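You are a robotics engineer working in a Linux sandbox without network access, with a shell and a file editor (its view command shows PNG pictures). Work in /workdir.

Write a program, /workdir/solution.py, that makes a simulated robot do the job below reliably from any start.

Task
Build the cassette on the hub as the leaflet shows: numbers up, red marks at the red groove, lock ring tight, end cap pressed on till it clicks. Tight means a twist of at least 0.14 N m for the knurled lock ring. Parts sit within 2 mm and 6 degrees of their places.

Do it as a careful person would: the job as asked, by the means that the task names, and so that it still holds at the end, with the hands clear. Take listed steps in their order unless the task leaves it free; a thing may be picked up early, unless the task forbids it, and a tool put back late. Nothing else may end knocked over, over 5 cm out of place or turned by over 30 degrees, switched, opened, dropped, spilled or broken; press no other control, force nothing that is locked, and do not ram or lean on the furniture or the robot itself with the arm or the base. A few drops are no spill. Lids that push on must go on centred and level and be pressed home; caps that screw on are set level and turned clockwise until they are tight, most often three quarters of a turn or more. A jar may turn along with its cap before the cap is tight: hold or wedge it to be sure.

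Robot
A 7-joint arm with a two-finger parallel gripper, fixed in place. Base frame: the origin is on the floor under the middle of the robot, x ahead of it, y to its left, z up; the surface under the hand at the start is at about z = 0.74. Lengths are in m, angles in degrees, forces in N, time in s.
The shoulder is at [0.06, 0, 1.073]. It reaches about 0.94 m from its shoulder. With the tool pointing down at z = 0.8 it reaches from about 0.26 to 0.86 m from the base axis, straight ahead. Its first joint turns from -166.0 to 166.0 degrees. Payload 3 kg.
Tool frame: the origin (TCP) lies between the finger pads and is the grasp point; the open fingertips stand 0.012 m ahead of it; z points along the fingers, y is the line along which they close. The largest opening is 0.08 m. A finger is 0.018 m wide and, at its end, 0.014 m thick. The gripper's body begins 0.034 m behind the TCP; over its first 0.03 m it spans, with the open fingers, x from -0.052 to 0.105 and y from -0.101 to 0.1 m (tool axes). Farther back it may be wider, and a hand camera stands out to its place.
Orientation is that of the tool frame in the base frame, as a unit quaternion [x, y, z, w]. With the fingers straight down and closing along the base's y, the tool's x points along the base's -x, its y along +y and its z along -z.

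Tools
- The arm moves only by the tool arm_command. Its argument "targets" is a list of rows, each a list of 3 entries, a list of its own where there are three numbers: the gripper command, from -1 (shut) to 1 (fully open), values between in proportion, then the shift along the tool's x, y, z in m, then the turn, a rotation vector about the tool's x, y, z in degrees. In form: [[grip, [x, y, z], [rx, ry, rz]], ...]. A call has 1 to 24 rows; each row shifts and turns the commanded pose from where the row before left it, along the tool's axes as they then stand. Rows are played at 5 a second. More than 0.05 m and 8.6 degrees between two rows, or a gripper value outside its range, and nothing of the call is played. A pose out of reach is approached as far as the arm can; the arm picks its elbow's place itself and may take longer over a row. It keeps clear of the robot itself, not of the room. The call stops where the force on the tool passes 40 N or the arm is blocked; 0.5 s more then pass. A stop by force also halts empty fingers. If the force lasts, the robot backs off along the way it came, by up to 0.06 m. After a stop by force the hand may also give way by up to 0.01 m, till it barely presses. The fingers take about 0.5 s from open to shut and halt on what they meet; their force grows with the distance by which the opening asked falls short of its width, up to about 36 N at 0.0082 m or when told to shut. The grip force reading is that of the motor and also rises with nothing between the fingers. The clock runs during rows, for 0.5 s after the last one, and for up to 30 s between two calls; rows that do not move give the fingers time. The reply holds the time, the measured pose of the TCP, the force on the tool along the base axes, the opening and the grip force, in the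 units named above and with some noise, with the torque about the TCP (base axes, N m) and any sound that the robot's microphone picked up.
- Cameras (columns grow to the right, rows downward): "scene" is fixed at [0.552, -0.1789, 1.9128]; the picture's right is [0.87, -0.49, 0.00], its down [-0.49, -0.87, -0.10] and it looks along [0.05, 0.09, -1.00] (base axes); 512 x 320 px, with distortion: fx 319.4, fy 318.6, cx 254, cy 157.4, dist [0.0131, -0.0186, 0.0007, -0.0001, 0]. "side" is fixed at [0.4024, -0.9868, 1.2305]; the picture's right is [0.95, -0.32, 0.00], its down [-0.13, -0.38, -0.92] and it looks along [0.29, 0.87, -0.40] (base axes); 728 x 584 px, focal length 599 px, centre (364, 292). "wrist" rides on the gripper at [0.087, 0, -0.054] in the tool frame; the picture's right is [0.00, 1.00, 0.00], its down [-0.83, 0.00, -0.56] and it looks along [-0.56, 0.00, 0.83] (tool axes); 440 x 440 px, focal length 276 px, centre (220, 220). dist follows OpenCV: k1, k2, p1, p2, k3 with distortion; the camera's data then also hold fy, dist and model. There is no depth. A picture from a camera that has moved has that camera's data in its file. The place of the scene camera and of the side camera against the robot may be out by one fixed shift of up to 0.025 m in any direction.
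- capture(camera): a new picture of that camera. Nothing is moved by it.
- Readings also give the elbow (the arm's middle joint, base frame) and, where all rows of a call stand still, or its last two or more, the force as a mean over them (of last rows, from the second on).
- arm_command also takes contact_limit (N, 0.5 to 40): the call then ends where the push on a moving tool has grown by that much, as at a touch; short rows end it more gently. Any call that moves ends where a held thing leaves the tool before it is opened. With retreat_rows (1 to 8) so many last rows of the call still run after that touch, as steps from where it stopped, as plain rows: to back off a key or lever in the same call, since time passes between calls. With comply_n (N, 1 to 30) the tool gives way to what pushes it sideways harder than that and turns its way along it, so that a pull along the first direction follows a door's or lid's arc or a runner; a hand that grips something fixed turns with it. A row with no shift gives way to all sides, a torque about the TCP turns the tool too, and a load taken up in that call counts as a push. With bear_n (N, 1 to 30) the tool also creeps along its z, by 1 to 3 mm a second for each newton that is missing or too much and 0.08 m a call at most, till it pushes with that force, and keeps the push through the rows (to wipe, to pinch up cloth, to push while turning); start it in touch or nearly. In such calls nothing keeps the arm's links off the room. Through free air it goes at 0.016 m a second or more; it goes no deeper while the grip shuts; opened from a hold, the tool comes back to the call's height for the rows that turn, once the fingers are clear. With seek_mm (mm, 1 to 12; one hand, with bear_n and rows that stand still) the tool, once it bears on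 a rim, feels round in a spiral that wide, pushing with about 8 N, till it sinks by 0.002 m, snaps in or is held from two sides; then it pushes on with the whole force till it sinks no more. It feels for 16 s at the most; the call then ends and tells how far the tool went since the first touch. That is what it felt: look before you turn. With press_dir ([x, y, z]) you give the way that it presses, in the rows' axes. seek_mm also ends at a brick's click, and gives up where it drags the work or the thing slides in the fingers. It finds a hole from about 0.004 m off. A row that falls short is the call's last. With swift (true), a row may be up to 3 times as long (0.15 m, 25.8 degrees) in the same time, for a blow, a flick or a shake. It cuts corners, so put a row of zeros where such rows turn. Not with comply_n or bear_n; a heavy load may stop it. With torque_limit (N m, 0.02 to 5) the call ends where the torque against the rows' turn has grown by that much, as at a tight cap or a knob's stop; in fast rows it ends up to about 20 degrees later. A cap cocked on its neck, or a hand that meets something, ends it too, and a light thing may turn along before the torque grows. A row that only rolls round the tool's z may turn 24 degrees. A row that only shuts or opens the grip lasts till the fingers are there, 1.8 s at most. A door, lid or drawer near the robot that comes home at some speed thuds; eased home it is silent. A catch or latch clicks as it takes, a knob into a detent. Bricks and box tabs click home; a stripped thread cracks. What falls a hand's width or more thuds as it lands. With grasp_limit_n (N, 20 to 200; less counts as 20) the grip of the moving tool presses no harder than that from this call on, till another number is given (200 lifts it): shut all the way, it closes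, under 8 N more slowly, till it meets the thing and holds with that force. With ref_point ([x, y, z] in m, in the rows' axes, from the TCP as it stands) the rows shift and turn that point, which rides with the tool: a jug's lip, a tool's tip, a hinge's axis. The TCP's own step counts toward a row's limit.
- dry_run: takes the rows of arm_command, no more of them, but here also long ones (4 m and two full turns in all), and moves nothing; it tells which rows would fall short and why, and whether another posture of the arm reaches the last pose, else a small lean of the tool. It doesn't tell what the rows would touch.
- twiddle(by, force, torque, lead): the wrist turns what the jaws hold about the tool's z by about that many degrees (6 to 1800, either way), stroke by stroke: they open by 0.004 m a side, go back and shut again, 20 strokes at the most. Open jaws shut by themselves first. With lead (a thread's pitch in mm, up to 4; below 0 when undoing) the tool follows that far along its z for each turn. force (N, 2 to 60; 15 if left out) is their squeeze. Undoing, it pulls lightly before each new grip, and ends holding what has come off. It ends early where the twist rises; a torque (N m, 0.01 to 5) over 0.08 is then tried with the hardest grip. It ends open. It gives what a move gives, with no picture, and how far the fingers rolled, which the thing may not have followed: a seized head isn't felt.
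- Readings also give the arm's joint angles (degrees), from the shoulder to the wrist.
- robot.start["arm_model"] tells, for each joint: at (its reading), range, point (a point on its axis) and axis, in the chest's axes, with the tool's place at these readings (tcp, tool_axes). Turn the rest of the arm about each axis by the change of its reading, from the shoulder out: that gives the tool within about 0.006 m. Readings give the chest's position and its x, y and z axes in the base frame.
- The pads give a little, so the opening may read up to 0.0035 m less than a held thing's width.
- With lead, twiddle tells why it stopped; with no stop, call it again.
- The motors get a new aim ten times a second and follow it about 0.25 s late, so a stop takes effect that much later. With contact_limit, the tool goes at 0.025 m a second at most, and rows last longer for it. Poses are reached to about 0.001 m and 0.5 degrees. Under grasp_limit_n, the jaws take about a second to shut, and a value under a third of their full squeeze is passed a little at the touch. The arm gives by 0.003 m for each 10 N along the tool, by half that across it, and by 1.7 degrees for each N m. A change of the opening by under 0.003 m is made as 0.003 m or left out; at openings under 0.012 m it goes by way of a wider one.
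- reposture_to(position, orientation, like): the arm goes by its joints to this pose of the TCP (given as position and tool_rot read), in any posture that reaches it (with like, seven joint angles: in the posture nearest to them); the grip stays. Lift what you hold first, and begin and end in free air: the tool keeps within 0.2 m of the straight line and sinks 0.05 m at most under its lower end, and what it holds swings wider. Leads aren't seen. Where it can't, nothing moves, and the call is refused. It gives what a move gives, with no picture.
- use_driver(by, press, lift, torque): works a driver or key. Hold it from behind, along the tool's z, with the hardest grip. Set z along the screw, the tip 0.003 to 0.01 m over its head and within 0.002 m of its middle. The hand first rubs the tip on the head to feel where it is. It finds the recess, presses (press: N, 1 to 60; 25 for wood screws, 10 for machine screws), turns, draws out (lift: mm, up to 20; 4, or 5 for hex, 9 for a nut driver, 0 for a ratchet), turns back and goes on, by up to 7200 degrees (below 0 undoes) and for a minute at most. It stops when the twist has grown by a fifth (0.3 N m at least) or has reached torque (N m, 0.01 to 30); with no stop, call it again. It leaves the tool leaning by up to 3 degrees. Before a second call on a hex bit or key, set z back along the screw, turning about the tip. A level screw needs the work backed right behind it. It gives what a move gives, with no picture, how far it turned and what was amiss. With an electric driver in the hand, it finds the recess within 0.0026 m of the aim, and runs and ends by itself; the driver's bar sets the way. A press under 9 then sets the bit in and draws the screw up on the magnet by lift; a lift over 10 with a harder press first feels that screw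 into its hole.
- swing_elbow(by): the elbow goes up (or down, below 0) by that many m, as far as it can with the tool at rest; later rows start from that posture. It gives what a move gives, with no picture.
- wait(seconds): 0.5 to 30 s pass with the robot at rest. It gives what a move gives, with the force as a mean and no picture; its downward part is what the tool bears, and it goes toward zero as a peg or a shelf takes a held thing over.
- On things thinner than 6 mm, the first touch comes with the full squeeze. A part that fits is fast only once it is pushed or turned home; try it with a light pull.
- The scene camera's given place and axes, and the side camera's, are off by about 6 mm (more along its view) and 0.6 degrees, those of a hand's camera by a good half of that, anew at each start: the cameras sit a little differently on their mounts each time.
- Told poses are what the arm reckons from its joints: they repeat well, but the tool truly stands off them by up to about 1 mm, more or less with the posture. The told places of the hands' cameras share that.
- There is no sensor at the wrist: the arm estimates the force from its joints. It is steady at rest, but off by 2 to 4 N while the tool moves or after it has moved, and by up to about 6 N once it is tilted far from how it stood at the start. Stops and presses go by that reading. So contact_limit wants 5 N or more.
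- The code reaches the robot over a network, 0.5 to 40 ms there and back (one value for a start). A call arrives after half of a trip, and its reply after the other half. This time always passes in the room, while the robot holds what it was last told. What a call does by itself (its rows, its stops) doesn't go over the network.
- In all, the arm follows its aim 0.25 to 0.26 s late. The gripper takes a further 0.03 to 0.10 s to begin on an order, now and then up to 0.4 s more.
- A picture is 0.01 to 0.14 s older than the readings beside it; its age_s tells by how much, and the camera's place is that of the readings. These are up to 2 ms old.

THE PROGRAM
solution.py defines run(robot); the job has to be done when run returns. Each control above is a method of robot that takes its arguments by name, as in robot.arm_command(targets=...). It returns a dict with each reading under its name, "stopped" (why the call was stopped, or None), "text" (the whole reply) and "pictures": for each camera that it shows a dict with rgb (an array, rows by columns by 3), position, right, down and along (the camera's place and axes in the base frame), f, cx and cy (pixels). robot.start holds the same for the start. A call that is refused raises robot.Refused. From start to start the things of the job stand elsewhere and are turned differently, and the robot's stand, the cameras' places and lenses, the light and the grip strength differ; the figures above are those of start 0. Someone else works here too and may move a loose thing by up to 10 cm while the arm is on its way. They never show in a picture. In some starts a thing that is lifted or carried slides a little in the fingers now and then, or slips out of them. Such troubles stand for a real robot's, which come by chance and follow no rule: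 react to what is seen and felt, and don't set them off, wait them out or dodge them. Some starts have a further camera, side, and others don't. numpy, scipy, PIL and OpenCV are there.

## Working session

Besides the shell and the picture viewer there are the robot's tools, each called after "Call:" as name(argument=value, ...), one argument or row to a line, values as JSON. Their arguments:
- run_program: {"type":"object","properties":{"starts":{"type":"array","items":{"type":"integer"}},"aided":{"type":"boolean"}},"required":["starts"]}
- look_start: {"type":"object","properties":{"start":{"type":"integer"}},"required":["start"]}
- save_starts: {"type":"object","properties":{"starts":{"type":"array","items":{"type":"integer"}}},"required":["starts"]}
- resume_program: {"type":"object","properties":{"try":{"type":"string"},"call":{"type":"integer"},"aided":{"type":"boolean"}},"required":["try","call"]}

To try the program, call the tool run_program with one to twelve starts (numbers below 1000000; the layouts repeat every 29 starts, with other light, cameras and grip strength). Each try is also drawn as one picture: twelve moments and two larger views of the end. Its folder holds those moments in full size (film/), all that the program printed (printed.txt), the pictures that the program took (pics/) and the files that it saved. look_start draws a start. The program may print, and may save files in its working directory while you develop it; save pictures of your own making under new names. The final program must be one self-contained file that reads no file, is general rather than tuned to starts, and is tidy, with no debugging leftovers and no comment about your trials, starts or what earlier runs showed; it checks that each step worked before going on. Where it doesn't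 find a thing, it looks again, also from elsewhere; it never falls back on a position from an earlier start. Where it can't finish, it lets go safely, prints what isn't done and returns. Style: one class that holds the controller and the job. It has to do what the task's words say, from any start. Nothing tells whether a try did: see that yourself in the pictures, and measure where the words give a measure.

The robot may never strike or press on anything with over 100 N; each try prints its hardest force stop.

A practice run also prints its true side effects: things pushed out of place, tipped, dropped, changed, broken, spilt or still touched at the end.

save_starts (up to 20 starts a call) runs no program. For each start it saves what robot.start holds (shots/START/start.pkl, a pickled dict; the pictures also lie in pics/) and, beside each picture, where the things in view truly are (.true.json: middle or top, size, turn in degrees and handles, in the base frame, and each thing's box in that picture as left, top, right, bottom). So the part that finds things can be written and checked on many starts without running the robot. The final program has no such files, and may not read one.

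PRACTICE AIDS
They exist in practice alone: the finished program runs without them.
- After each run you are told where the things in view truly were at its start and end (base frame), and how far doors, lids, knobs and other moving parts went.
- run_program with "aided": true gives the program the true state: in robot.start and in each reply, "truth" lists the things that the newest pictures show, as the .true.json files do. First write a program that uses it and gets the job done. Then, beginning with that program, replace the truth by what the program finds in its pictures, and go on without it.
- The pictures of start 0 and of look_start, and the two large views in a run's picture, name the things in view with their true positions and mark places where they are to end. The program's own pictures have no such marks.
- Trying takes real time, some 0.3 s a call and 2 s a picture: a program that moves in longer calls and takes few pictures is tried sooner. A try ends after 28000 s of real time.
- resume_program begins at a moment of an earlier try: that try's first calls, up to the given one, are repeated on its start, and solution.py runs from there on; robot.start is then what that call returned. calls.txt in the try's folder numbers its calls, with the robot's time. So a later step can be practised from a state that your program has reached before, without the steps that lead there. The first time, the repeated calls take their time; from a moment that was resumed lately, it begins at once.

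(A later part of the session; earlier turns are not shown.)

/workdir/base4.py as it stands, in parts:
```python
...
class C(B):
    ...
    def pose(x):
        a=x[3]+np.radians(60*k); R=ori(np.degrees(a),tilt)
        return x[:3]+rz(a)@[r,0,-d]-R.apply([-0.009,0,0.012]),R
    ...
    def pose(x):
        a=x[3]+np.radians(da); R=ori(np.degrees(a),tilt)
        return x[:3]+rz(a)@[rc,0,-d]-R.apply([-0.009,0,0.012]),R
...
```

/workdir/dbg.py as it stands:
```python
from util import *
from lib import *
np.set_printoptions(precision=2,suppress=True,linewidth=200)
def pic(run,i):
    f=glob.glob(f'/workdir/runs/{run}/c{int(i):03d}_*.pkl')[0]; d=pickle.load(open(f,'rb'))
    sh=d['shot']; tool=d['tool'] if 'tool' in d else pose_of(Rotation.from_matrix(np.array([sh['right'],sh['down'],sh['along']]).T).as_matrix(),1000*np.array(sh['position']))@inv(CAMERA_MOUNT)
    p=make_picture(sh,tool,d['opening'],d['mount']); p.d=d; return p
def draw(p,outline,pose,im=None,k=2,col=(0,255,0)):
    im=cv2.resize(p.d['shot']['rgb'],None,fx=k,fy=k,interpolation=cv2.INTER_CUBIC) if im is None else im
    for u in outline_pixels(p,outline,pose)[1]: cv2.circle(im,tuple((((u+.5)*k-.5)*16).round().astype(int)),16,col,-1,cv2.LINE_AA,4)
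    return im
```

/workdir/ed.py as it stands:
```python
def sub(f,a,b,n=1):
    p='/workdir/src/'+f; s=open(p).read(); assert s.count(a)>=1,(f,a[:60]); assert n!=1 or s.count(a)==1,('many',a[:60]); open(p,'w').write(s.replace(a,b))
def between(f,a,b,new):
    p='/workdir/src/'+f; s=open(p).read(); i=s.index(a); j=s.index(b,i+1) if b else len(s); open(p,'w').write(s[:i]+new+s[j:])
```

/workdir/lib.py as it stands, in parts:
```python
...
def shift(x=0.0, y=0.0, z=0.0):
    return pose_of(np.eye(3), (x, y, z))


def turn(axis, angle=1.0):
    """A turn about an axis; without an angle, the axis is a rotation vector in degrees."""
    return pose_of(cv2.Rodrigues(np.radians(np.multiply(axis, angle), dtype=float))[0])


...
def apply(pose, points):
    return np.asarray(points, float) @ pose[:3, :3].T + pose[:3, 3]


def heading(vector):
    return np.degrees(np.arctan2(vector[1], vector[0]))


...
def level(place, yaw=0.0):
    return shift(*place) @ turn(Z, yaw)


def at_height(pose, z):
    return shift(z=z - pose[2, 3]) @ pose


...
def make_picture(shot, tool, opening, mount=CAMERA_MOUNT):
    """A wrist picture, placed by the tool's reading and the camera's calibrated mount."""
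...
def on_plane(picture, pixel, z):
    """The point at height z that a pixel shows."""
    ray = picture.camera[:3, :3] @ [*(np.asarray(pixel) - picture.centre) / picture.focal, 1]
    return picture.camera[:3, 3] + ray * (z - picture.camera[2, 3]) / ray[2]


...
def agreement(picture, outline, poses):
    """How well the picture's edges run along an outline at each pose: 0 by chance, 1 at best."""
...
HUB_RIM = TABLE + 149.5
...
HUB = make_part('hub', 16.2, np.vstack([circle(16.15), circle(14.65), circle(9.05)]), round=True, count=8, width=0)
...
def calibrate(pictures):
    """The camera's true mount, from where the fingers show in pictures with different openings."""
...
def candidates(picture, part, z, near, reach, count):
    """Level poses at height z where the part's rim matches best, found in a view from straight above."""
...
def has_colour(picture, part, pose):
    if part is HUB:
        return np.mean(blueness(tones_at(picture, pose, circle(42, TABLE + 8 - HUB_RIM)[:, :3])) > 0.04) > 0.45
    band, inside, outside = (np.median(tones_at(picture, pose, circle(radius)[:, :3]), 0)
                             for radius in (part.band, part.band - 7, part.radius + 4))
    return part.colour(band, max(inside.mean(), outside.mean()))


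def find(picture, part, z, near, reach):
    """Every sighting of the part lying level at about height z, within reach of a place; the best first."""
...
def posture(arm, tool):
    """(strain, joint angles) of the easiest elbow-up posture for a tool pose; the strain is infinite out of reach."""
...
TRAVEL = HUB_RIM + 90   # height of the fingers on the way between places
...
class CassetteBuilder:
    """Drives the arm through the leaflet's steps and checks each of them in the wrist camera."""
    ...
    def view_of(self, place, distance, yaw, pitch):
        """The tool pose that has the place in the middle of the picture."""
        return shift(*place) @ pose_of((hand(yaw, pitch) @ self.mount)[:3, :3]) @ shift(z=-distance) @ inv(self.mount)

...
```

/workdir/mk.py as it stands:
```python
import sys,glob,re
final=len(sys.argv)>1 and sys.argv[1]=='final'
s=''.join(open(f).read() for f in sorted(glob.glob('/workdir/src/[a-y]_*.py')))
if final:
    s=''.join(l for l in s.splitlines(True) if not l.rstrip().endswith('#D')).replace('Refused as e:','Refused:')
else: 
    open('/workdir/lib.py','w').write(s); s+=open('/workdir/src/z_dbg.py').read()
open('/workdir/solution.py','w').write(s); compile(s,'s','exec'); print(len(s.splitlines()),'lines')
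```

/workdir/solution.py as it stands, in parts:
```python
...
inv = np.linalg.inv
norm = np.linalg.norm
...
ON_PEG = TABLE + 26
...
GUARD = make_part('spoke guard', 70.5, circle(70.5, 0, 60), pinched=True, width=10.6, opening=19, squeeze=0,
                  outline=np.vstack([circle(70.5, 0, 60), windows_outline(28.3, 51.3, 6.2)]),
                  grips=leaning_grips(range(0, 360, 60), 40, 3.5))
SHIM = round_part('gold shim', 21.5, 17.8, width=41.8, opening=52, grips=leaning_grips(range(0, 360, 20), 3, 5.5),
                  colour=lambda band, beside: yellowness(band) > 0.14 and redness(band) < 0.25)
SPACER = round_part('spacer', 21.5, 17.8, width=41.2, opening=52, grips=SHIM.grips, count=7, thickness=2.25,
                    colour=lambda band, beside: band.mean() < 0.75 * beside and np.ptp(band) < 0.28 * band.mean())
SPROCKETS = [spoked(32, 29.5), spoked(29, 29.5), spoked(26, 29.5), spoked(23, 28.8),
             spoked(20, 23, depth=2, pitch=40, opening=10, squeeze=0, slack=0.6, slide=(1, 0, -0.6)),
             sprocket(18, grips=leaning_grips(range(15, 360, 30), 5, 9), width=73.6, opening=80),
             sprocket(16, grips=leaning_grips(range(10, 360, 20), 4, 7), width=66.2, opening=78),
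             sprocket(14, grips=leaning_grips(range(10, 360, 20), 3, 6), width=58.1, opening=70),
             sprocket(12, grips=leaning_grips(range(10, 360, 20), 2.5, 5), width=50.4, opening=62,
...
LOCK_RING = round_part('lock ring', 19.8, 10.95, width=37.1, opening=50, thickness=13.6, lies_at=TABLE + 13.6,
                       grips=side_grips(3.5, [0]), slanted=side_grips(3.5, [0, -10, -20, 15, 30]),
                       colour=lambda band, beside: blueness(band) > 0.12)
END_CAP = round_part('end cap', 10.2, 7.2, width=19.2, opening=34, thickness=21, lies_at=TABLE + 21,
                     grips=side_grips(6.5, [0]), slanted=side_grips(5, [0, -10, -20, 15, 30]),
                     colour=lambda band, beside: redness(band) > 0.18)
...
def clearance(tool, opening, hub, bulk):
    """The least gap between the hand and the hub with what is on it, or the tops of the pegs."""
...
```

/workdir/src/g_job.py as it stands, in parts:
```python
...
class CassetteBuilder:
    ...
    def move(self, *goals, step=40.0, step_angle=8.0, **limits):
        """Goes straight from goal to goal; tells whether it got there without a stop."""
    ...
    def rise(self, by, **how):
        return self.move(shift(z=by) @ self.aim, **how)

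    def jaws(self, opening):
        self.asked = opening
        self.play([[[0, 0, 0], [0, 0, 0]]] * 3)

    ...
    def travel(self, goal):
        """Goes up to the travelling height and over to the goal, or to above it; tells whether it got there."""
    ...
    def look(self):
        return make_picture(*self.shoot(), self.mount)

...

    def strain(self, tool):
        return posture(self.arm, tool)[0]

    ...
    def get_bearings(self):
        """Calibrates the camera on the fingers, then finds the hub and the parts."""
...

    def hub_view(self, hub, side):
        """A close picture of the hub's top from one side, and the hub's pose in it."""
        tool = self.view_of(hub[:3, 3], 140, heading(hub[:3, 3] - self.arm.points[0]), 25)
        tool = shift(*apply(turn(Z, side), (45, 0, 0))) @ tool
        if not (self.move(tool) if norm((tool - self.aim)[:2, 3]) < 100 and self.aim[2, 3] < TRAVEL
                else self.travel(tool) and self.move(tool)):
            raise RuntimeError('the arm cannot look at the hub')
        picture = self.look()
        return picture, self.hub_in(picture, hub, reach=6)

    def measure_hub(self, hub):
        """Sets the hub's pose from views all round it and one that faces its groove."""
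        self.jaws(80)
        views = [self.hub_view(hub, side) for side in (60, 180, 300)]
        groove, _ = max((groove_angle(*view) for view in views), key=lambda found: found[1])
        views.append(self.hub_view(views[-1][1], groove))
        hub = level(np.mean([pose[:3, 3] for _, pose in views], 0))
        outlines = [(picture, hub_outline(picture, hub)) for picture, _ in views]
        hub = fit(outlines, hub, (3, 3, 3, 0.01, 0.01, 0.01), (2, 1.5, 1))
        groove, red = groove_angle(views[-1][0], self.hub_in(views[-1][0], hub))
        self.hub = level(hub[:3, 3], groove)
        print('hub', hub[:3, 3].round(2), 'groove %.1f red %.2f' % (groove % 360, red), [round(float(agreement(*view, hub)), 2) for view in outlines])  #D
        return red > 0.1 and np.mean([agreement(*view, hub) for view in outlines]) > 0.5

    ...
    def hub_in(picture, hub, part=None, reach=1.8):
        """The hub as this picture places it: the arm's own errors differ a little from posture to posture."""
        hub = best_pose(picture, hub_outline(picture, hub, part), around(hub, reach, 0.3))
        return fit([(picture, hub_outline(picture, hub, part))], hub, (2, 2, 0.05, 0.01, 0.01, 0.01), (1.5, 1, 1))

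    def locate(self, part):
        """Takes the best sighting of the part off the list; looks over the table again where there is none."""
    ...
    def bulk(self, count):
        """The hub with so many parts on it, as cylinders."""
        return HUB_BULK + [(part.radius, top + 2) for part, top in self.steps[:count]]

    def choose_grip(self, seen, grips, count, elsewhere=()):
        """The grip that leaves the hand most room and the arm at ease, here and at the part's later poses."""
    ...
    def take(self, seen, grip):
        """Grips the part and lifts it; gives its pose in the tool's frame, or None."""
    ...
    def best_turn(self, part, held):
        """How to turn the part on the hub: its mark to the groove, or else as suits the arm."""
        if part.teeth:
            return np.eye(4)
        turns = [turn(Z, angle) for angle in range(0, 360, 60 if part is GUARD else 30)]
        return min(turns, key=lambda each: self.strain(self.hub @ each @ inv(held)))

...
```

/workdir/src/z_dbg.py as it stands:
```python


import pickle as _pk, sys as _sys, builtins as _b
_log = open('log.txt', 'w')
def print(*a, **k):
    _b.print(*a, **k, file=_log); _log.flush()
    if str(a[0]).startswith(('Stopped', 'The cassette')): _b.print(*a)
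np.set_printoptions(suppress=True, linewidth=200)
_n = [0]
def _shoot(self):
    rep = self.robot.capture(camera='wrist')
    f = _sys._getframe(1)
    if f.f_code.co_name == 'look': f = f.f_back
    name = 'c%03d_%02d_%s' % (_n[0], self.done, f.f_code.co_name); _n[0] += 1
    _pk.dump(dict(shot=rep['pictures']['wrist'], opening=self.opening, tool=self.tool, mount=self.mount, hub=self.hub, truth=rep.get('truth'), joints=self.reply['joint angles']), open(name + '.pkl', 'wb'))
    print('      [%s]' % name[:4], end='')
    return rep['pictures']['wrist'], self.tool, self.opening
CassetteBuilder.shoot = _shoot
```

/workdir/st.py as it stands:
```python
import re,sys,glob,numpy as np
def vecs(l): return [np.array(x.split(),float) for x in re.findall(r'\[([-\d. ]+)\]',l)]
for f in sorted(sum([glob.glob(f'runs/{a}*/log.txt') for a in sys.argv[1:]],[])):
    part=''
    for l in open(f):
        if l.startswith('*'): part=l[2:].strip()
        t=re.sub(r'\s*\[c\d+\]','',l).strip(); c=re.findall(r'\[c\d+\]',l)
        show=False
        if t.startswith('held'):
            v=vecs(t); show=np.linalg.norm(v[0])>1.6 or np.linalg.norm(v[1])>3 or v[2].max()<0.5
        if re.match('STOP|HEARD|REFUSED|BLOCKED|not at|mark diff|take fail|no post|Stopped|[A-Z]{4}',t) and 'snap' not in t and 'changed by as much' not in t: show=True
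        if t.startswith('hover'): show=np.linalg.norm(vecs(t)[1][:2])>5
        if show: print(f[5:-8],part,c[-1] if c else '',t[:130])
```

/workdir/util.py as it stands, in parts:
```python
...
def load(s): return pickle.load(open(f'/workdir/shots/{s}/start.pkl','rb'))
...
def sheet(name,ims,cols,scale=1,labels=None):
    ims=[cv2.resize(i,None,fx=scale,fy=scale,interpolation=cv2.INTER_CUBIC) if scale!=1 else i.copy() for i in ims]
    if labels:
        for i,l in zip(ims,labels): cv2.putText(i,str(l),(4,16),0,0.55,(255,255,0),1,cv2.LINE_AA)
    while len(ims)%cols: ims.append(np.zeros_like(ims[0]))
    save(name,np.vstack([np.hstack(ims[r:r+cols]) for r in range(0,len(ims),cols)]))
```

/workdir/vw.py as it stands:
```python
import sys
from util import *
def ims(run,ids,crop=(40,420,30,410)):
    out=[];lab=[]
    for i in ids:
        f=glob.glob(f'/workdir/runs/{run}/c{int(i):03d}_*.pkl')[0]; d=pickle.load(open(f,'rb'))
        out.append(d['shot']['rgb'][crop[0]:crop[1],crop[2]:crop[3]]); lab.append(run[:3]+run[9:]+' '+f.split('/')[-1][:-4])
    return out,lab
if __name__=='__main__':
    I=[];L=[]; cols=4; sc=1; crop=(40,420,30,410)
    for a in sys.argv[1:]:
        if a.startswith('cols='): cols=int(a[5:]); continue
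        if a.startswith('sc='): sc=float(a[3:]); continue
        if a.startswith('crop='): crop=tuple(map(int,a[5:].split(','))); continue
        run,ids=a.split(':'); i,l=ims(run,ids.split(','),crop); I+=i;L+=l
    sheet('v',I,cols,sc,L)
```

View /workdir/tmp/v15.png

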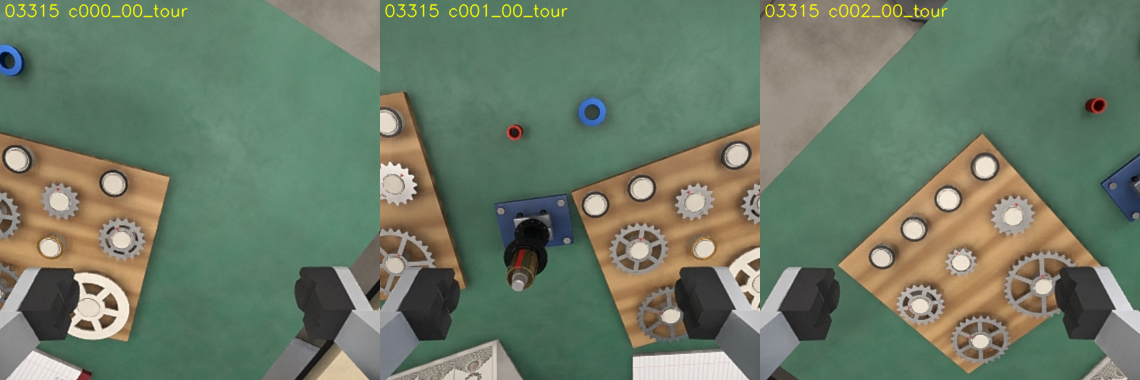

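View /workdir/tmp/v16.png

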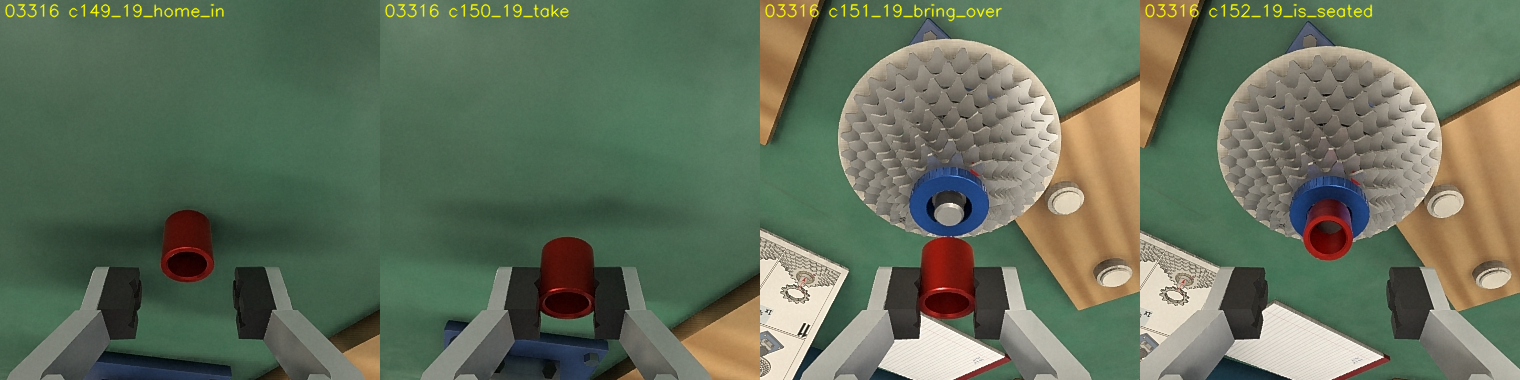

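```bash
cd /workdir && cat > t1.py <<'E'
from dbg import *
import lib
P=[pic('033_start15',i) for i in range(3)]
m=pickle.load(open(glob.glob('runs/033_start15/c004*')[0],'rb'))
shots=[pic('033_start15',i) for i in range(5)]
mount,match=calibrate([make_picture(p.d['shot'],p.tool,p.opening) for p in shots])
P=[make_picture(p.d['shot'],p.tool,p.opening,mount) for p in P]
for p in P:
    print([(s.pose[:3,3].round(),round(s.score,2)) for s in find(p,HUB,HUB_RIM,on_plane(p,p.centre,HUB_RIM),240)])
    print('  cands',[(c[:3,3].round(),round(agreement(p,HUB.outline,c),2),has_colour(p,HUB,c)) for c in candidates(p,HUB,HUB_RIM,on_plane(p,p.centre,HUB_RIM),240,6)])
E
python3 t1.py; cat shots/15/pics/*wrist*.true.json | head -c 1500; echo; cat runs/033_start16/printed.txt | tail -20; grep -h "cap \[" runs/03*/log.txt; grep -h -A8 "^\* end cap" runs/03[0-3]*/log.txt | grep held
```

```text
[]
  cands [(array([574., 181., 890.]), np.float64(0.88), np.False_), (array([596.,  83., 890.]), np.float64(0.87), np.False_), (array([509.,  47., 890.]), np.float64(0.66), np.False_), (array([677., 147., 890.]), np.float64(0.75), np.False_), (array([630., 215., 890.]), np.float64(0.49), np.False_), (array([668.,  74., 890.]), np.float64(0.5), np.False_)]
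[(array([ 700., -151.,  889.]), np.float64(0.6))]
  cands [(array([588.,  96., 890.]), np.float64(0.85), np.False_), (array([610.,  -2., 890.]), np.float64(0.86), np.False_), (array([ 506., -247.,  890.]), np.float64(0.82), np.False_), (array([622., -52., 890.]), np.float64(0.84), np.False_), (array([524., -44., 890.]), np.float64(0.65), np.False_), (array([ 701., -151.,  890.]), np.float64(0.61), np.True_)]
[]
  cands [(array([ 471., -319.,  890.]), np.float64(0.89), np.False_), (array([ 473., -423.,  890.]), np.float64(0.86), np.False_), (array([ 472., -371.,  890.]), np.float64(0.85), np.False_), (array([ 473., -475.,  890.]), np.float64(0.85), np.False_), (array([ 550., -487.,  890.]), np.float64(0.49), np.False_), (array([ 639., -467.,  890.]), np.float64(0.47), np.False_)]
{"time_s": 0.0, "things": [{"name": "spoke guard", "centre": [0.853, 0.219, 0.765], "size": [0.141, 0.141, 0.002], "yaw": -77.0, "tilt": 0, "foot_top_z": [0.764, 0.766], "box": [377, 240, 440, 286]}, {"name": "gold shim", "centre": [0.774, 0.118, 0.765], "size": [0.042, 0.043, 0.002], "yaw": -77.0, "tilt": 0, "foot_top_z": [0.764, 0.766], "box": [366, 229, 387, 245]}, {"name": "thirty-two tooth sprocket", "centre": [0.731, -0.388, 0.765], "size": [0.134, 0.134, 0.002], "yaw": -124.0, "tilt": 0, "foot_top_z": [0.764, 0.766], "box": [103, 192, 169, 247]}, {"name": "black spacer", "centre": [0.672, -0.048, 0.765], "size": [0.042, 0.043, 0.002], "yaw": -77.0, "tilt": 0, "foot_top_z": [0.764, 0.766], "box": [296, 186, 319, 206]}, {"name": "twenty-nine tooth sprocket", "centre": [0.899, 0.06, 0.765], "size": [0.121, 0.121, 0.002], "yaw": -27.0, "tilt": 0, "foot_top_z": [0.764, 0.766], "box": [309, 259, 362, 296]}, {"name": "black spacer", "centre": [0.656, 0.025, 0.765], "size": [0.042, 0.043, 0.002],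 "yaw": -77.0, "tilt": 0, "foot_top_z": [0.764, 0.766], "box": [335, 178, 360, 199]}, {"name": "twenty-six tooth sprocket", "centre": [0.749, -0.543, 0.765], "size": [0.109, 0.109, 0.002], "yaw": -69.0, "tilt": 0, "foot_top_z": [0.764, 0.766], "box": [35, 206, 91, 249]}, {"name": "black spacer", "centre": [0.505, -0.328, 0.765], "size": [0.042, 0.043, 0.002], "yaw": -89.0, "tilt": 0, "foot_top_z": [0.764, 0.766], "box": [136, 89, 164, 119]}, {"name": "twenty-three tooth sprocket", "cen
Stopped: the end cap did not click on. Not done: end cap
    cap [-0.5 -0.6 24. ] 18.2 [-8.8, 1.9, 13.5] True
    cap [-0.5 -0.  23.1] 16.7 [-5.9, 0.8, 15.0] True
    cap [ 0.6 -0.7 24.9] 13.7 [-5.4, -1.9, 23.4] False
    cap [-0.5 -0.4 23.5] 18.2 [-8.6, 0.6, 12.6] True
    cap [ 0.5  0.7 22.8] 16.7 [-3.8, 1.4, 12.7] True
      [c155]    held [-1.  -0.4  0.8] [-0.  0. -0.] sc [0.88 0.88] op 19.5
      [c156]    held [-0.1 -0.1  0.1] [-0.  0. -0.] sc [0.9 0.9] op 19.5
      [c166]    held [-0.4  0.2  0.8] [ 0.  0. -0.] sc [0.89 0.89] op 19.1
      [c167]    held [-0.1 -0.   0.1] [0. 0. 0.] sc [0.88 0.88] op 19.1
      [c150]    held [ 4.2  0.8 -1.6] [-0.  0. -0.] sc [0.83 0.82] op 18.2
      [c151]    held [ 2.2  1.9 -1.6] [-0.  0. -0.] sc [0.83 0.83] op 18.2
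      [c154]    held [ 0.   0.4 -0.3] [-0.  0.  0.] sc [0.83 0.83] op 19.1
      [c155]    held [-0.1 -0.   0. ] [-0. -0.  0.] sc [0.91 0.91] op 19.1
      [c155]    held [0.5 0.2 0.2] [ 0.  0. -0.] sc [0.92 0.92] op 19.3
      [c156]    held [-0.3 -0.3  0.3] [0. 0. 0.] sc [0.9 0.9] op 19.3
```

```bash
cd /workdir && cat > t1.py <<'E'
from dbg import *
import lib,pickle
st=load(15)
class R: pass
r=R(); r.start=st
b=CassetteBuilder(r)
hub=level((700,-151,889))
for side in range(0,360,60):
    tool=b.view_of(hub[:3,3],140,heading(hub[:3,3]-b.arm.points[0]),25)
    tool=shift(*apply(turn(Z,side),(45,0,0)))@tool
    print(side,tool[:3,3],posture(b.arm,tool),posture(b.arm,at_height(tool,TRAVEL)))
print(b.arm.range,b.arm.points[0])
ims=[]
for run,ids in (('033_start16',(150,151)),('033_start17',(154,155))):
  for i in ids:
    p=pic(run,i); print(p.d['opening'], p.tool[:3,3])
    ims.append(cv2.resize(p.d['shot']['rgb'][250:380,150:290],None,fx=3,fy=3,interpolation=cv2.INTER_CUBIC))
sheet('v',ims,4)
E
python3 t1.py
```

```text
0 [ 777.26 -158.61  941.47] (inf, None) (inf, None)
60 [ 754.76 -119.64  941.47] (np.float64(0.5298504442963222), array([-10.21,  64.41,   0.  ,  33.16,   1.36, 107.38,   3.19])) (inf, None)
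120 [ 709.76 -119.64  941.47] (np.float64(2.778785476914009e-05), array([-10.78,  45.05,   0.  ,  67.58,   1.06,  92.35,   2.31])) (np.float64(2.792263368471135e-05), array([-10.79,  43.51,   0.  ,  64.62,   1.06,  96.84,   2.38]))
180 [ 687.26 -158.61  941.47] (np.float64(2.8437084670082826e-06), array([-14.09,  41.65,   0.  ,  73.44,  -0.34,  89.91,  -0.73])) (np.float64(2.837033694360802e-06), array([-14.09,  39.93,   0.  ,  70.69,  -0.34,  94.37,  -0.76]))
240 [ 709.76 -197.58  941.47] (np.float64(4.5722356545724565e-05), array([-16.49,  50.45,   0.  ,  58.16,  -1.36,  96.35,  -3.06])) (np.float64(0.0005072127516683989), array([-16.48,  49.45,   0.  ,  54.36,  -1.37, 101.15,  -3.16]))
300 [ 754.76 -197.58  941.47] (inf, None) (inf, None)
[[-164.  164.]
 [ -99.   99.]
 [-164.  164.]
 [   6.  174.]
 [-164.  164.]
 [ -33.  179.]
 [-209.  119.]] [  60.1    0.  1073. ]
18.2 [432.8 -54.5 795.2]
18.2 [597.9 -52.8 953.5]
19.099999999999998 [457.3  38.9 796.1]
19.099999999999998 [600.6 -49.6 950.9]
```

View /workdir/tmp/v.png

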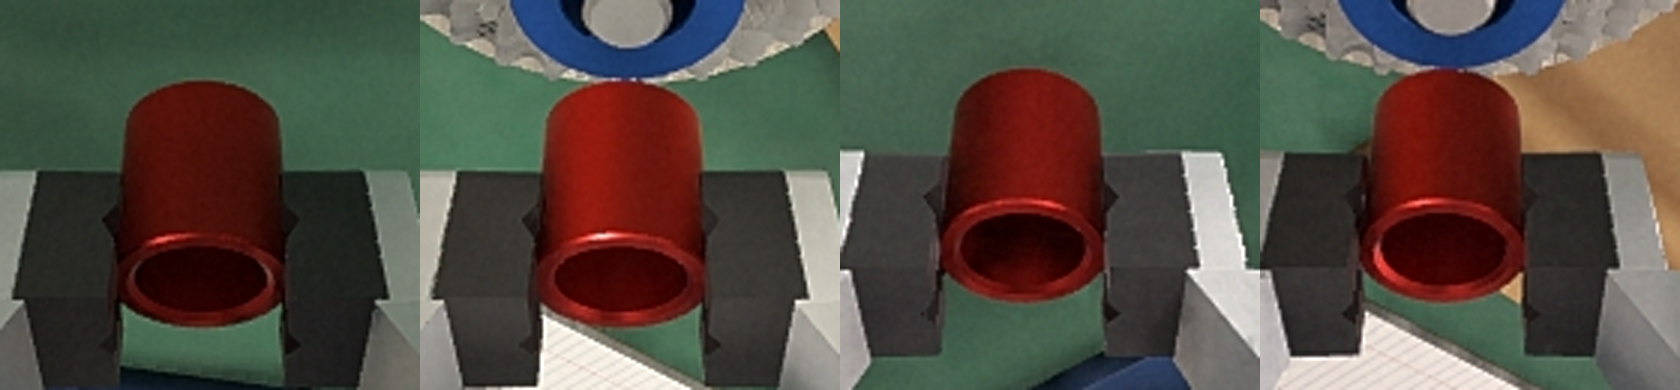

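```bash
cd /workdir && ls runs | tr '\n' ' '; python3 st.py 02 03 | grep -v "sc \[0.4\|BLOCKED" | cut -c1-170 | tail -60
```

```text
003_start0 004_start0 005_start0 006_start0 007_start0 008_start0 009_start0 010_start0 011_start0 011_start1 011_start10 011_start11 011_start2 011_start3 011_start4 011_start5 011_start6 011_start7 011_start8 011_start9 012_start0 013_start0 014_start0 015_start0 016_start0 017_start0 018_start0 019_start0 020_start0 021_start0 022_start0 023_start0 024_start0 024_start3 025_start1 025_start2 025_start3 025_start4 025_start5 025_start6 026_start6 027_start10 027_start11 027_start6 027_start7 027_start8 027_start9 028_start11 028_start7 028_start8 029_start7 030_start7 030_start8 031_start7 031_start8 032_start7 032_start8 033_start11 033_start12 033_start13 033_start14 033_start15 033_start16 033_start17 033_start18 Traceback (most recent call last):
  File "/workdir/st.py", line 10, in <module>
    v=vecs(t); show=np.linalg.norm(v[0])>1.6 or np.linalg.norm(v[1])>3 or v[2].max()<0.5
                                                                          ~^^^
IndexError: list index out of range
```

```bash
cd /workdir && python3 st.py 027 028 03 | grep -v "sc \[0.4\|BLOCKED" | cut -c1-150 | tail -70; grep -n "left the tool\|^\*" runs/033_start12/log.txt | grep -B1 "left the"
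```

```text
028_start7   take failed op 71.2
028_start7  [c025] mark differs
028_start8   take failed op 71.7
028_start8   STOP stopped in row 2: the held thing left the tool; the commanded pose is now the measured one [ 658.8 -450.4  777.3] [-1.7, -1.8
028_start8   take failed op 69.9
028_start8  [c026] not at hover
028_start8  [c037] not at hover
031_start7   STOP stopped in row 4: the held thing left the tool; the commanded pose is now the measured one [ 632.8 -383.2  784.6] [-0.8, -1.0
031_start7  [c012] held [-0.8 -1.7  0.4] [ 2.3 -3.  -0.3] sc [0.03 0.07] op 0.0
031_start8  [c009] mark differs
032_start7  [c016] held [0.6 0.2 1.8] [ 4.1 -3.2 -0.6] sc [0.92 0.92] op 6.2
032_start7  [c021] held [0.2 0.4 1.6] [ 2.9 -3.3  0.3] sc [0.94 0.94] op 6.1
032_start7  [c031] held [0.3 0.5 1.1] [ 3.4 -1.8 -0.2] sc [0.93 0.93] op 6.0
032_start7  [c036] held [ 0.9 -0.3 -0.5] [ 5.5 -2.9 -3. ] sc [0.94 0.95] op 0.0
032_start7  [c037] held [  0.4  -0.4 -18. ] [-0.1  0.3  0. ] sc [0.06 0.94] op 0.0
032_start8  [c016] held [ 0.5 -0.4  0.9] [-2.7  1.6  0.4] sc [0.93 0.93] op 6.2
032_start8  [c026] held [-0.1  0.   2.8] [-6.7  3.8  0.2] sc [0.94 0.94] op 6.2
032_start8  [c031] held [-0.6 -0.8  1.2] [-4.4  1.4 -0.4] sc [0.92 0.92] op 6.0
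032_start8  [c034] not at hover
033_start11   REFUSED it found no way there; nothing moved [  18.   43.    4.   78.   -1.   29. -185.] [-9. 37.  0. 77. 22. 86. 44.]
033_start11 spacer 159.7 [c038] held [-1.2  0.8 -1.4] [ 0.  0. -0.] sc [0.87 0.87] op 41.3
033_start11 spacer 159.7 [c041] held [ 1.2  0.2 -2.6] [0. 0. 0.] sc [0.78 0.78] op 41.3
033_start11 spacer 236.5 [c055] held [ 0.1 -0.1 -1.6] [-0.  0.  0.] sc [0.85 0.84] op 41.8
033_start11 spacer 293.7 [c069] held [ 0.2  0.1 -1.7] [-0.  0. -0.] sc [0.85 0.84] op 41.8
033_start11 spacer 345.6 [c083] held [-2.4 -1.7 -0.3] [-0. -0. -0.] sc [0.33 0.78] op 41.3
033_start11 20T sprocket 371.9 [c090] held [ 0.3 -0.1  1.7] [ 0.4 -3.6 -0.6] sc [0.94 0.94] op 6.0
033_start11 spacer 514.2 [c125] held [-2.   0.3 -1.3] [ 0.  0. -0.] sc [0.33 0.84] op 41.1
033_start12 spacer 478.8 [c122] held [-1.5  1.   0.4] [-0.  0.  0.] sc [0.89 0.89] op 41.0
033_start12 lock ring 561.7  STOP stopped in row 2: the held thing left the tool; the commanded pose is now the measured one [ 450.  -183.9  790.7] [-
033_start12 lock ring 561.7  take failed op 30.2
033_start12 lock ring 561.7 [c145] not at hover
033_start12 lock ring 561.7 [c156] held [-0.2 -0.  -4.5] [-0. -0. -0.] sc [0.29 0.83] op 37.4
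033_start13 spacer 150.2  STOP travel the held thing left the tool; the commanded pose is now the measured one [401.1 122.4 979.9]
033_start13 spacer 150.2 [c038] NOTON op 34.4
033_start13 spacer 150.2  Stopped: the spacer did not go on. Not done: spacer, 29T sprocket, spacer, 26T sprocket, spacer, 23T sprocket, spacer, 20T s
033_start14  [c018] held [ 0.   0.1 -2.4] [-0.1 -3.3 -0.1] sc [0.89 0.89] op 10.7
033_start14 spacer 152.0  STOP stopped in row 4: the held thing left the tool; the commanded pose is now the measured one [ 654.3 -149.4  912. ] [1.6,
033_start14 spacer 152.0 [c040] NOTON op 34.3
033_start14 spacer 152.0  Stopped: the spacer did not go on. Not done: spacer, 29T sprocket, spacer, 26T sprocket, spacer, 23T sprocket, spacer, 20T s
033_start15   no posture
033_start15   Stopped: the arm cannot look at the hub. Not done: spoke guard, gold shim, 32T sprocket, spacer, 29T sprocket, spacer, 26T sprocke
033_start16 spacer 155.8 [c038] held [ 1.5  0.7 -1.6] [-0. -0. -0.] sc [0.84 0.84] op 41.3
033_start16 spacer 207.8 [c052] held [ 1.  -0.  -1.7] [-0.  0. -0.] sc [0.85 0.85] op 41.3
033_start16 spacer 261.8 [c066] held [ 1.1 -0.1 -1.5] [ 0.  0. -0.] sc [0.89 0.89] op 41.3
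033_start16 23T sprocket 289.7 [c076] held [ 0.   0.1 -1.6] [ 1.7 -2.1  0.1] sc [0.66 0.66] op 6.0
033_start16 spacer 315.4 [c080] held [ 1.1  0.4 -1.1] [-0.  0.  0.] sc [0.89 0.89] op 41.3
033_start16 20T sprocket 343.4 [c087] held [0.2 0.6 2.4] [-6.7  3.3 -0.6] sc [0.85 0.85] op 6.0
033_start16 spacer 429.1 [c108] held [-0.5 -0.9 -1.8] [-0.  0. -0.] sc [0.82 0.82] op 41.0
033_start16 spacer 482.2 [c122] held [ 0.9  0.6 -1.4] [-0. -0. -0.] sc [0.84 0.84] op 41.3
033_start16 spacer 482.2 [c123] held [3.1 0.1 1.4] [-0. -0. -0.] sc [0.37 0.75] op 40.8
033_start16 end cap 796.0 [c150] held [ 4.2  0.8 -1.6] [-0.  0. -0.] sc [0.83 0.82] op 18.2
033_start16 end cap 796.0 [c151] held [ 2.2  1.9 -1.6] [-0.  0. -0.] sc [0.83 0.83] op 18.2
033_start16 end cap 796.0  Stopped: the end cap did not click on. Not done: end cap
033_start17 spacer 229.3 [c056] held [-2.2  0.2 -0.8] [ 0.  0. -0.] sc [0.36 0.85] op 41.4
033_start17 20T sprocket 363.7  STOP stopped in row 2: the held thing left the tool; the commanded pose is now the measured one [600.7 -50.4 950. ] [-
033_start17 20T sprocket 363.7 [c091] held [ 0.4 -0.4  1.7] [-3.   2.8  0. ] sc [0.9 0.9] op 5.8
033_start17 spacer 392.3 [c098] held [-1.1  0.6 -1.2] [-0. -0. -0.] sc [0.84 0.84] op 41.0
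033_start17 spacer 446.3 [c112] held [-1.6  0.4 -0.3] [-0.  0. -0.] sc [0.86 0.86] op 41.0
033_start18 spacer 203.9 [c052] held [ 1.3  1.  -1. ] [-0. -0. -0.] sc [0.83 0.83] op 40.9
033_start18 26T sprocket 230.0  STOP stopped in row 2: the held thing left the tool; the commanded pose is now the measured one [ 742.7 -416.7  809.5]
033_start18 26T sprocket 230.0  take failed op 0.0
033_start18 26T sprocket 230.0 [c061] held [0.3 1.9 5.6] [-13.5   3.2  -0.3] sc [0.85 0.85] op 5.7
033_start18 26T sprocket 230.0  take failed op 5.7
033_start18 26T sprocket 230.0  PUTBACK
033_start18 spacer 287.7 [c071] held [ 0.9  0.7 -1.3] [-0. -0. -0.] sc [0.84 0.84] op 40.9
033_start18 spacer 340.4 [c085] held [ 1.   0.8 -1.3] [-0. -0. -0.] sc [0.85 0.85] op 40.9
033_start18 20T sprocket 367.7  STOP stopped in row 2: the held thing left the tool; the commanded pose is now the measured one [600.7 -50.9 919.5] [1
033_start18 20T sprocket 367.7 [c092] held [0.3 0.  0.7] [-3.4  1.9 -0.2] sc [0.91 0.91] op 5.7
033_start18 spacer 396.6 [c099] held [ 1.3 -0.3 -1.3] [0. 0. 0.] sc [0.81 0.81] op 40.9
033_start18 spacer 505.3 [c129] held [-1.2 -0.2  1.4] [ 0. -0.  0.] sc [0.66 0.66] op 40.9
245:* lock ring 561.7
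250:    STOP stopped in row 2: the held thing left the tool; the commanded pose is now the measured one [ 450.  -183.9  790.7] [-0.4, 0.1, -0.3]
```

```bash
cd /workdir && grep -n "seat\|^\*" runs/033_start16/log.txt | cut -c1-100 | head -30; python3 vw.py 033_start14:39,40,35 033_start16:41,48,55,125,144 cols=4 crop=60,400,50,390
```

```text
22:      [c021]    seat [-0.  -0.2 -1.2] [ 0.1  0.1 -0.3] sc 0.92 True
23:* gold shim 103.0
35:      [c028]    seat [0.6 0.1 0.9] [ 0.   0.1 -0. ] sc 0.59 True
36:* 32T sprocket 128.9
48:      [c035]    seat [ 0.1  0.  -0.6] [0.1 0.1 0.1] sc 0.61 True
49:* spacer 155.8
61:      [c042]    seat [ 0.8 -0.   0.9] [0. 0. 0.] sc 0.60 True
62:* 29T sprocket 182.4
74:      [c049]    seat [ 0.2  0.1 -0.3] [ 0.  -0.2  0.1] sc 0.49 True
75:* spacer 207.8
87:      [c056]    seat [ 0.6 -0.   1. ] [-0.  0.  0.] sc 0.59 True
88:* 26T sprocket 234.2
100:      [c063]    seat [-0.1 -0.  -0.2] [ 0.  -0.   0.2] sc 0.56 True
101:* spacer 261.8
113:      [c070]    seat [ 1.  -0.3  1.7] [-0.   0.1  0. ] sc 0.60 True
114:* 23T sprocket 289.7
126:      [c077]    seat [0.1 0.2 0.2] [ 0.1 -0.1  0.2] sc 0.53 True
127:* spacer 315.4
139:      [c084]    seat [0.6 0.3 2.1] [-0.1  0.1  0. ] sc 0.54 True
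140:* 20T sprocket 343.4
152:      [c091]    seat [-0.   0.   0.2] [ 0.  -0.1  0.4] sc 0.54 True
153:* spacer 371.7
165:      [c098]    seat [0.4 0.1 1.8] [ 0.  0. -0.] sc 0.64 False
166:* 18T sprocket 398.6
178:      [c105]    seat [-0.1  0.2  0.2] [ 0.  -0.1 -0.6] sc 0.66 True
179:* spacer 429.1
191:      [c112]    seat [ 0.9 -0.1  2. ] [-0.   0.2 -0. ] sc 0.73 False
192:* 16T sprocket 454.7
204:      [c119]    seat [-0.5 -0.1 -0.8] [-0.   0.1 -0. ] sc 0.57 True
205:* spacer 482.2
```

View /workdir/tmp/v.png

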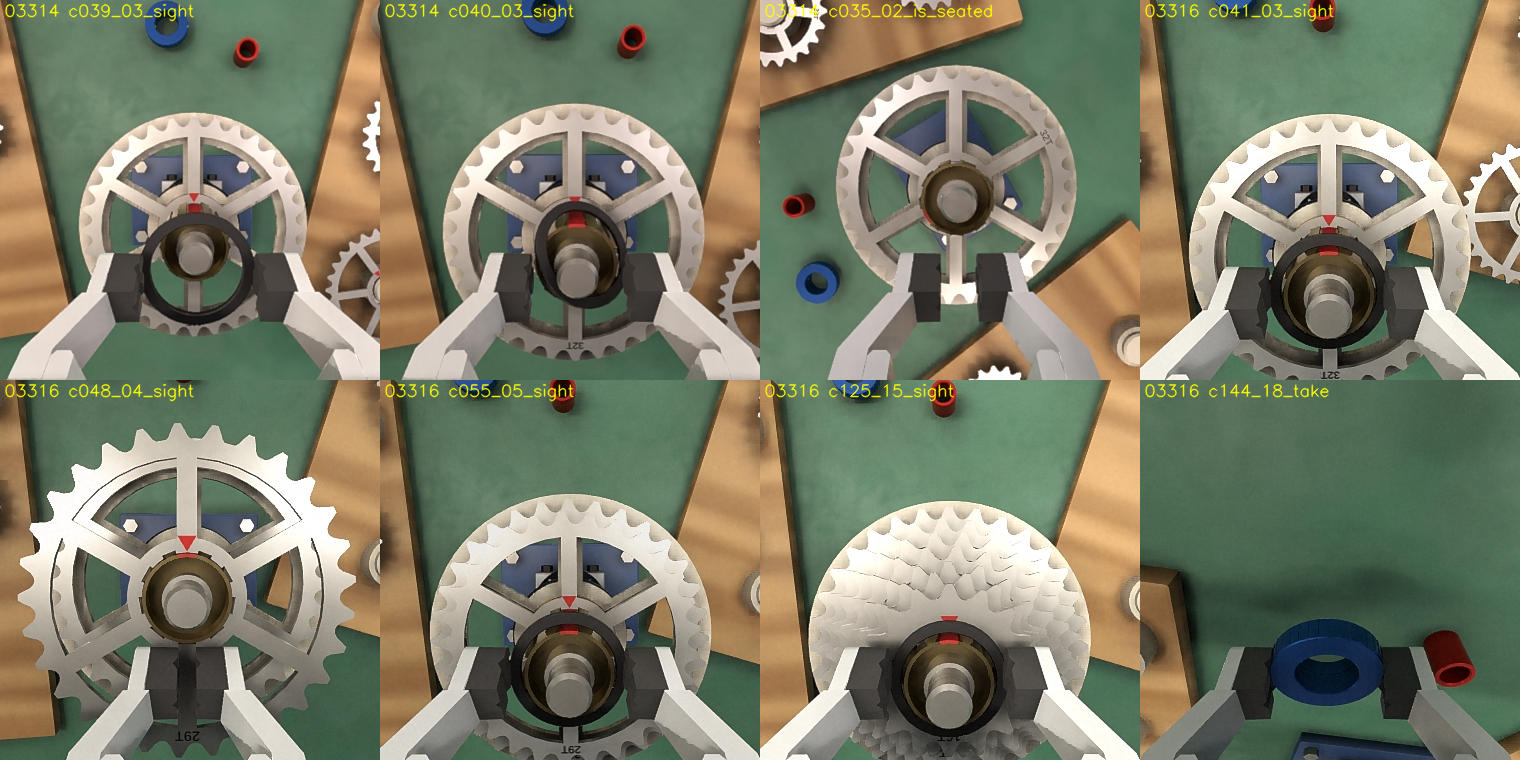

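```bash
cd /workdir && python3 - <<'E'
from ed import *
between('g_job.py','    def hub_view(self, hub, side):','    def measure_hub','''    def hub_view(self, hub, side):
        """A close picture of the hub's top from one side, and the hub's pose in it."""
        picture = self.look_at(hub[:3, 3], 140, side)
        return picture, self.hub_in(picture, hub, reach=6)

''')
sub('g_job.py','''    def strain(self, tool):''','''    def look_at(self, place, distance, side=None):
        """A picture of a place from above it, or from a little to one side; as near as the arm can get."""
        azimuth = heading(place - self.arm.points[0])
        aside = np.eye(4) if side is None else shift(*apply(turn(Z, side), (0.32 * distance, 0, 0)))
        self.jaws(80)
        for farther in (1, 1.4, 2):
            for pitch in (25, 10, -5, -20):
                tool = aside @ self.view_of(place, distance * farther, azimuth, pitch)
                if ((self.hub is None or clearance(tool, 80, self.hub, self.bulk(self.done)) > 8)
                        and self.strain(tool) < 3 and self.travel(tool) and self.move(tool)):
                    return self.look()
        return self.look()

    def strain(self, tool):''')
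sub('z_dbg.py',"if f.f_code.co_name == 'look': f = f.f_back","while f.f_code.co_name in ('look', 'look_at'): f = f.f_back")
E
python3 mk.py && cat >> solution.py <<'E'

def run(robot):
    b = CassetteBuilder(robot)
    rng = np.random.default_rng(int(abs(robot.start['position'][0]) * 1e4) + int(robot.start['pictures']['wrist']['rgb'].sum()) % 1000)
    b.get_bearings()
    parts = [GUARD, SHIM] + SPROCKETS + [SPACER] * 3 + [LOCK_RING, END_CAP]
    parts = [parts[i] for i in rng.permutation(len(parts))]
    words = {32: 'thirty-two', 29: 'twenty-nine', 26: 'twenty-six', 23: 'twenty-three', 20: 'twenty tooth', 18: 'eighteen', 16: 'sixteen', 14: 'fourteen', 12: 'twelve'}
    before = robot.capture(camera='scene')['truth']
    for n, part in enumerate(parts):
        if not any(s.part is part for s in b.sightings): continue
        seen = b.locate(part)
        grip = b.choose_grip(seen, getattr(part, 'slanted', part.grips), 0)
        held = None if grip is None else b.take(seen, grip)
        if held is None: continue
        phase = rng.choice(['lift', 'rise', 'top', 'way']) if n < len(parts) - 1 else 'hub'
        if phase == 'rise': b.rise(70)
        if phase in ('top', 'way', 'hub'): b.move(at_height(b.aim, TRAVEL))
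        if phase == 'way':
            way = (b.hub - b.aim)[:2, 3]; way *= rng.uniform(0.2, 0.9) * max(0, 1 - 80 / norm(way)); b.move(shift(*way) @ b.aim)
        if phase == 'hub':
            t = b.hub @ shift(z=part.thickness + rng.uniform(15, 70)) @ b.best_turn(part, held) @ inv(held)
            b.travel(t); b.move(t)
        at = (b.tool @ held)[:3, 3]
        b.jaws(min(80, part.width + 6)); b.jaws(b.asked); b.jaws(b.asked)
        key = words.get(part.teeth, part.name)
        i0 = _n[0]
        b.look_at(np.r_[at[:2], ON_PEG], 330)
        old = [t['centre'] for t in before if key in t['name']]
        truth = _pk.load(open([f for f in __import__('glob').glob('c%03d*' % i0)][0], 'rb'))['truth']
        truth = truth + robot.capture(camera='scene')['truth']
        mine = [t for t in truth if key in t['name']]
        known = [s.pose[:3, 3] for s in b.sightings if s.part is part] + getattr(b, 'drops', {}).get(key, [])
        mine = [t for t in mine if all(norm(1000 * np.array(t['centre']) - k) > 5 for k in known)]
        if not mine:
            print('DROP', part.name, phase, 'not seen'); continue
        t = mine[0]; c = 1000 * np.array(t['centre'])
        b.drops = getattr(b, 'drops', {}); b.drops.setdefault(key, []).append(c)
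        for side in (90, 270): b.look_at(c, 170, side + heading(c))
        print('DROP', part.name, phase, i0, 'from', at.round(), 'to', c.round(), 'dist %.0f' % norm((c - at)[:2]), 'tilt', t['tilt'], 'yaw', t['yaw'], t.get('foot_top_z'))
        _pk.dump(dict(name=part.name, at=at, truth=t, hub=b.hub, known=[(s.part.name, s.pose) for s in b.sightings], phase=phase), open('d%03d.pkl' % i0, 'wb'))
E
```

```text
1100 lines
```

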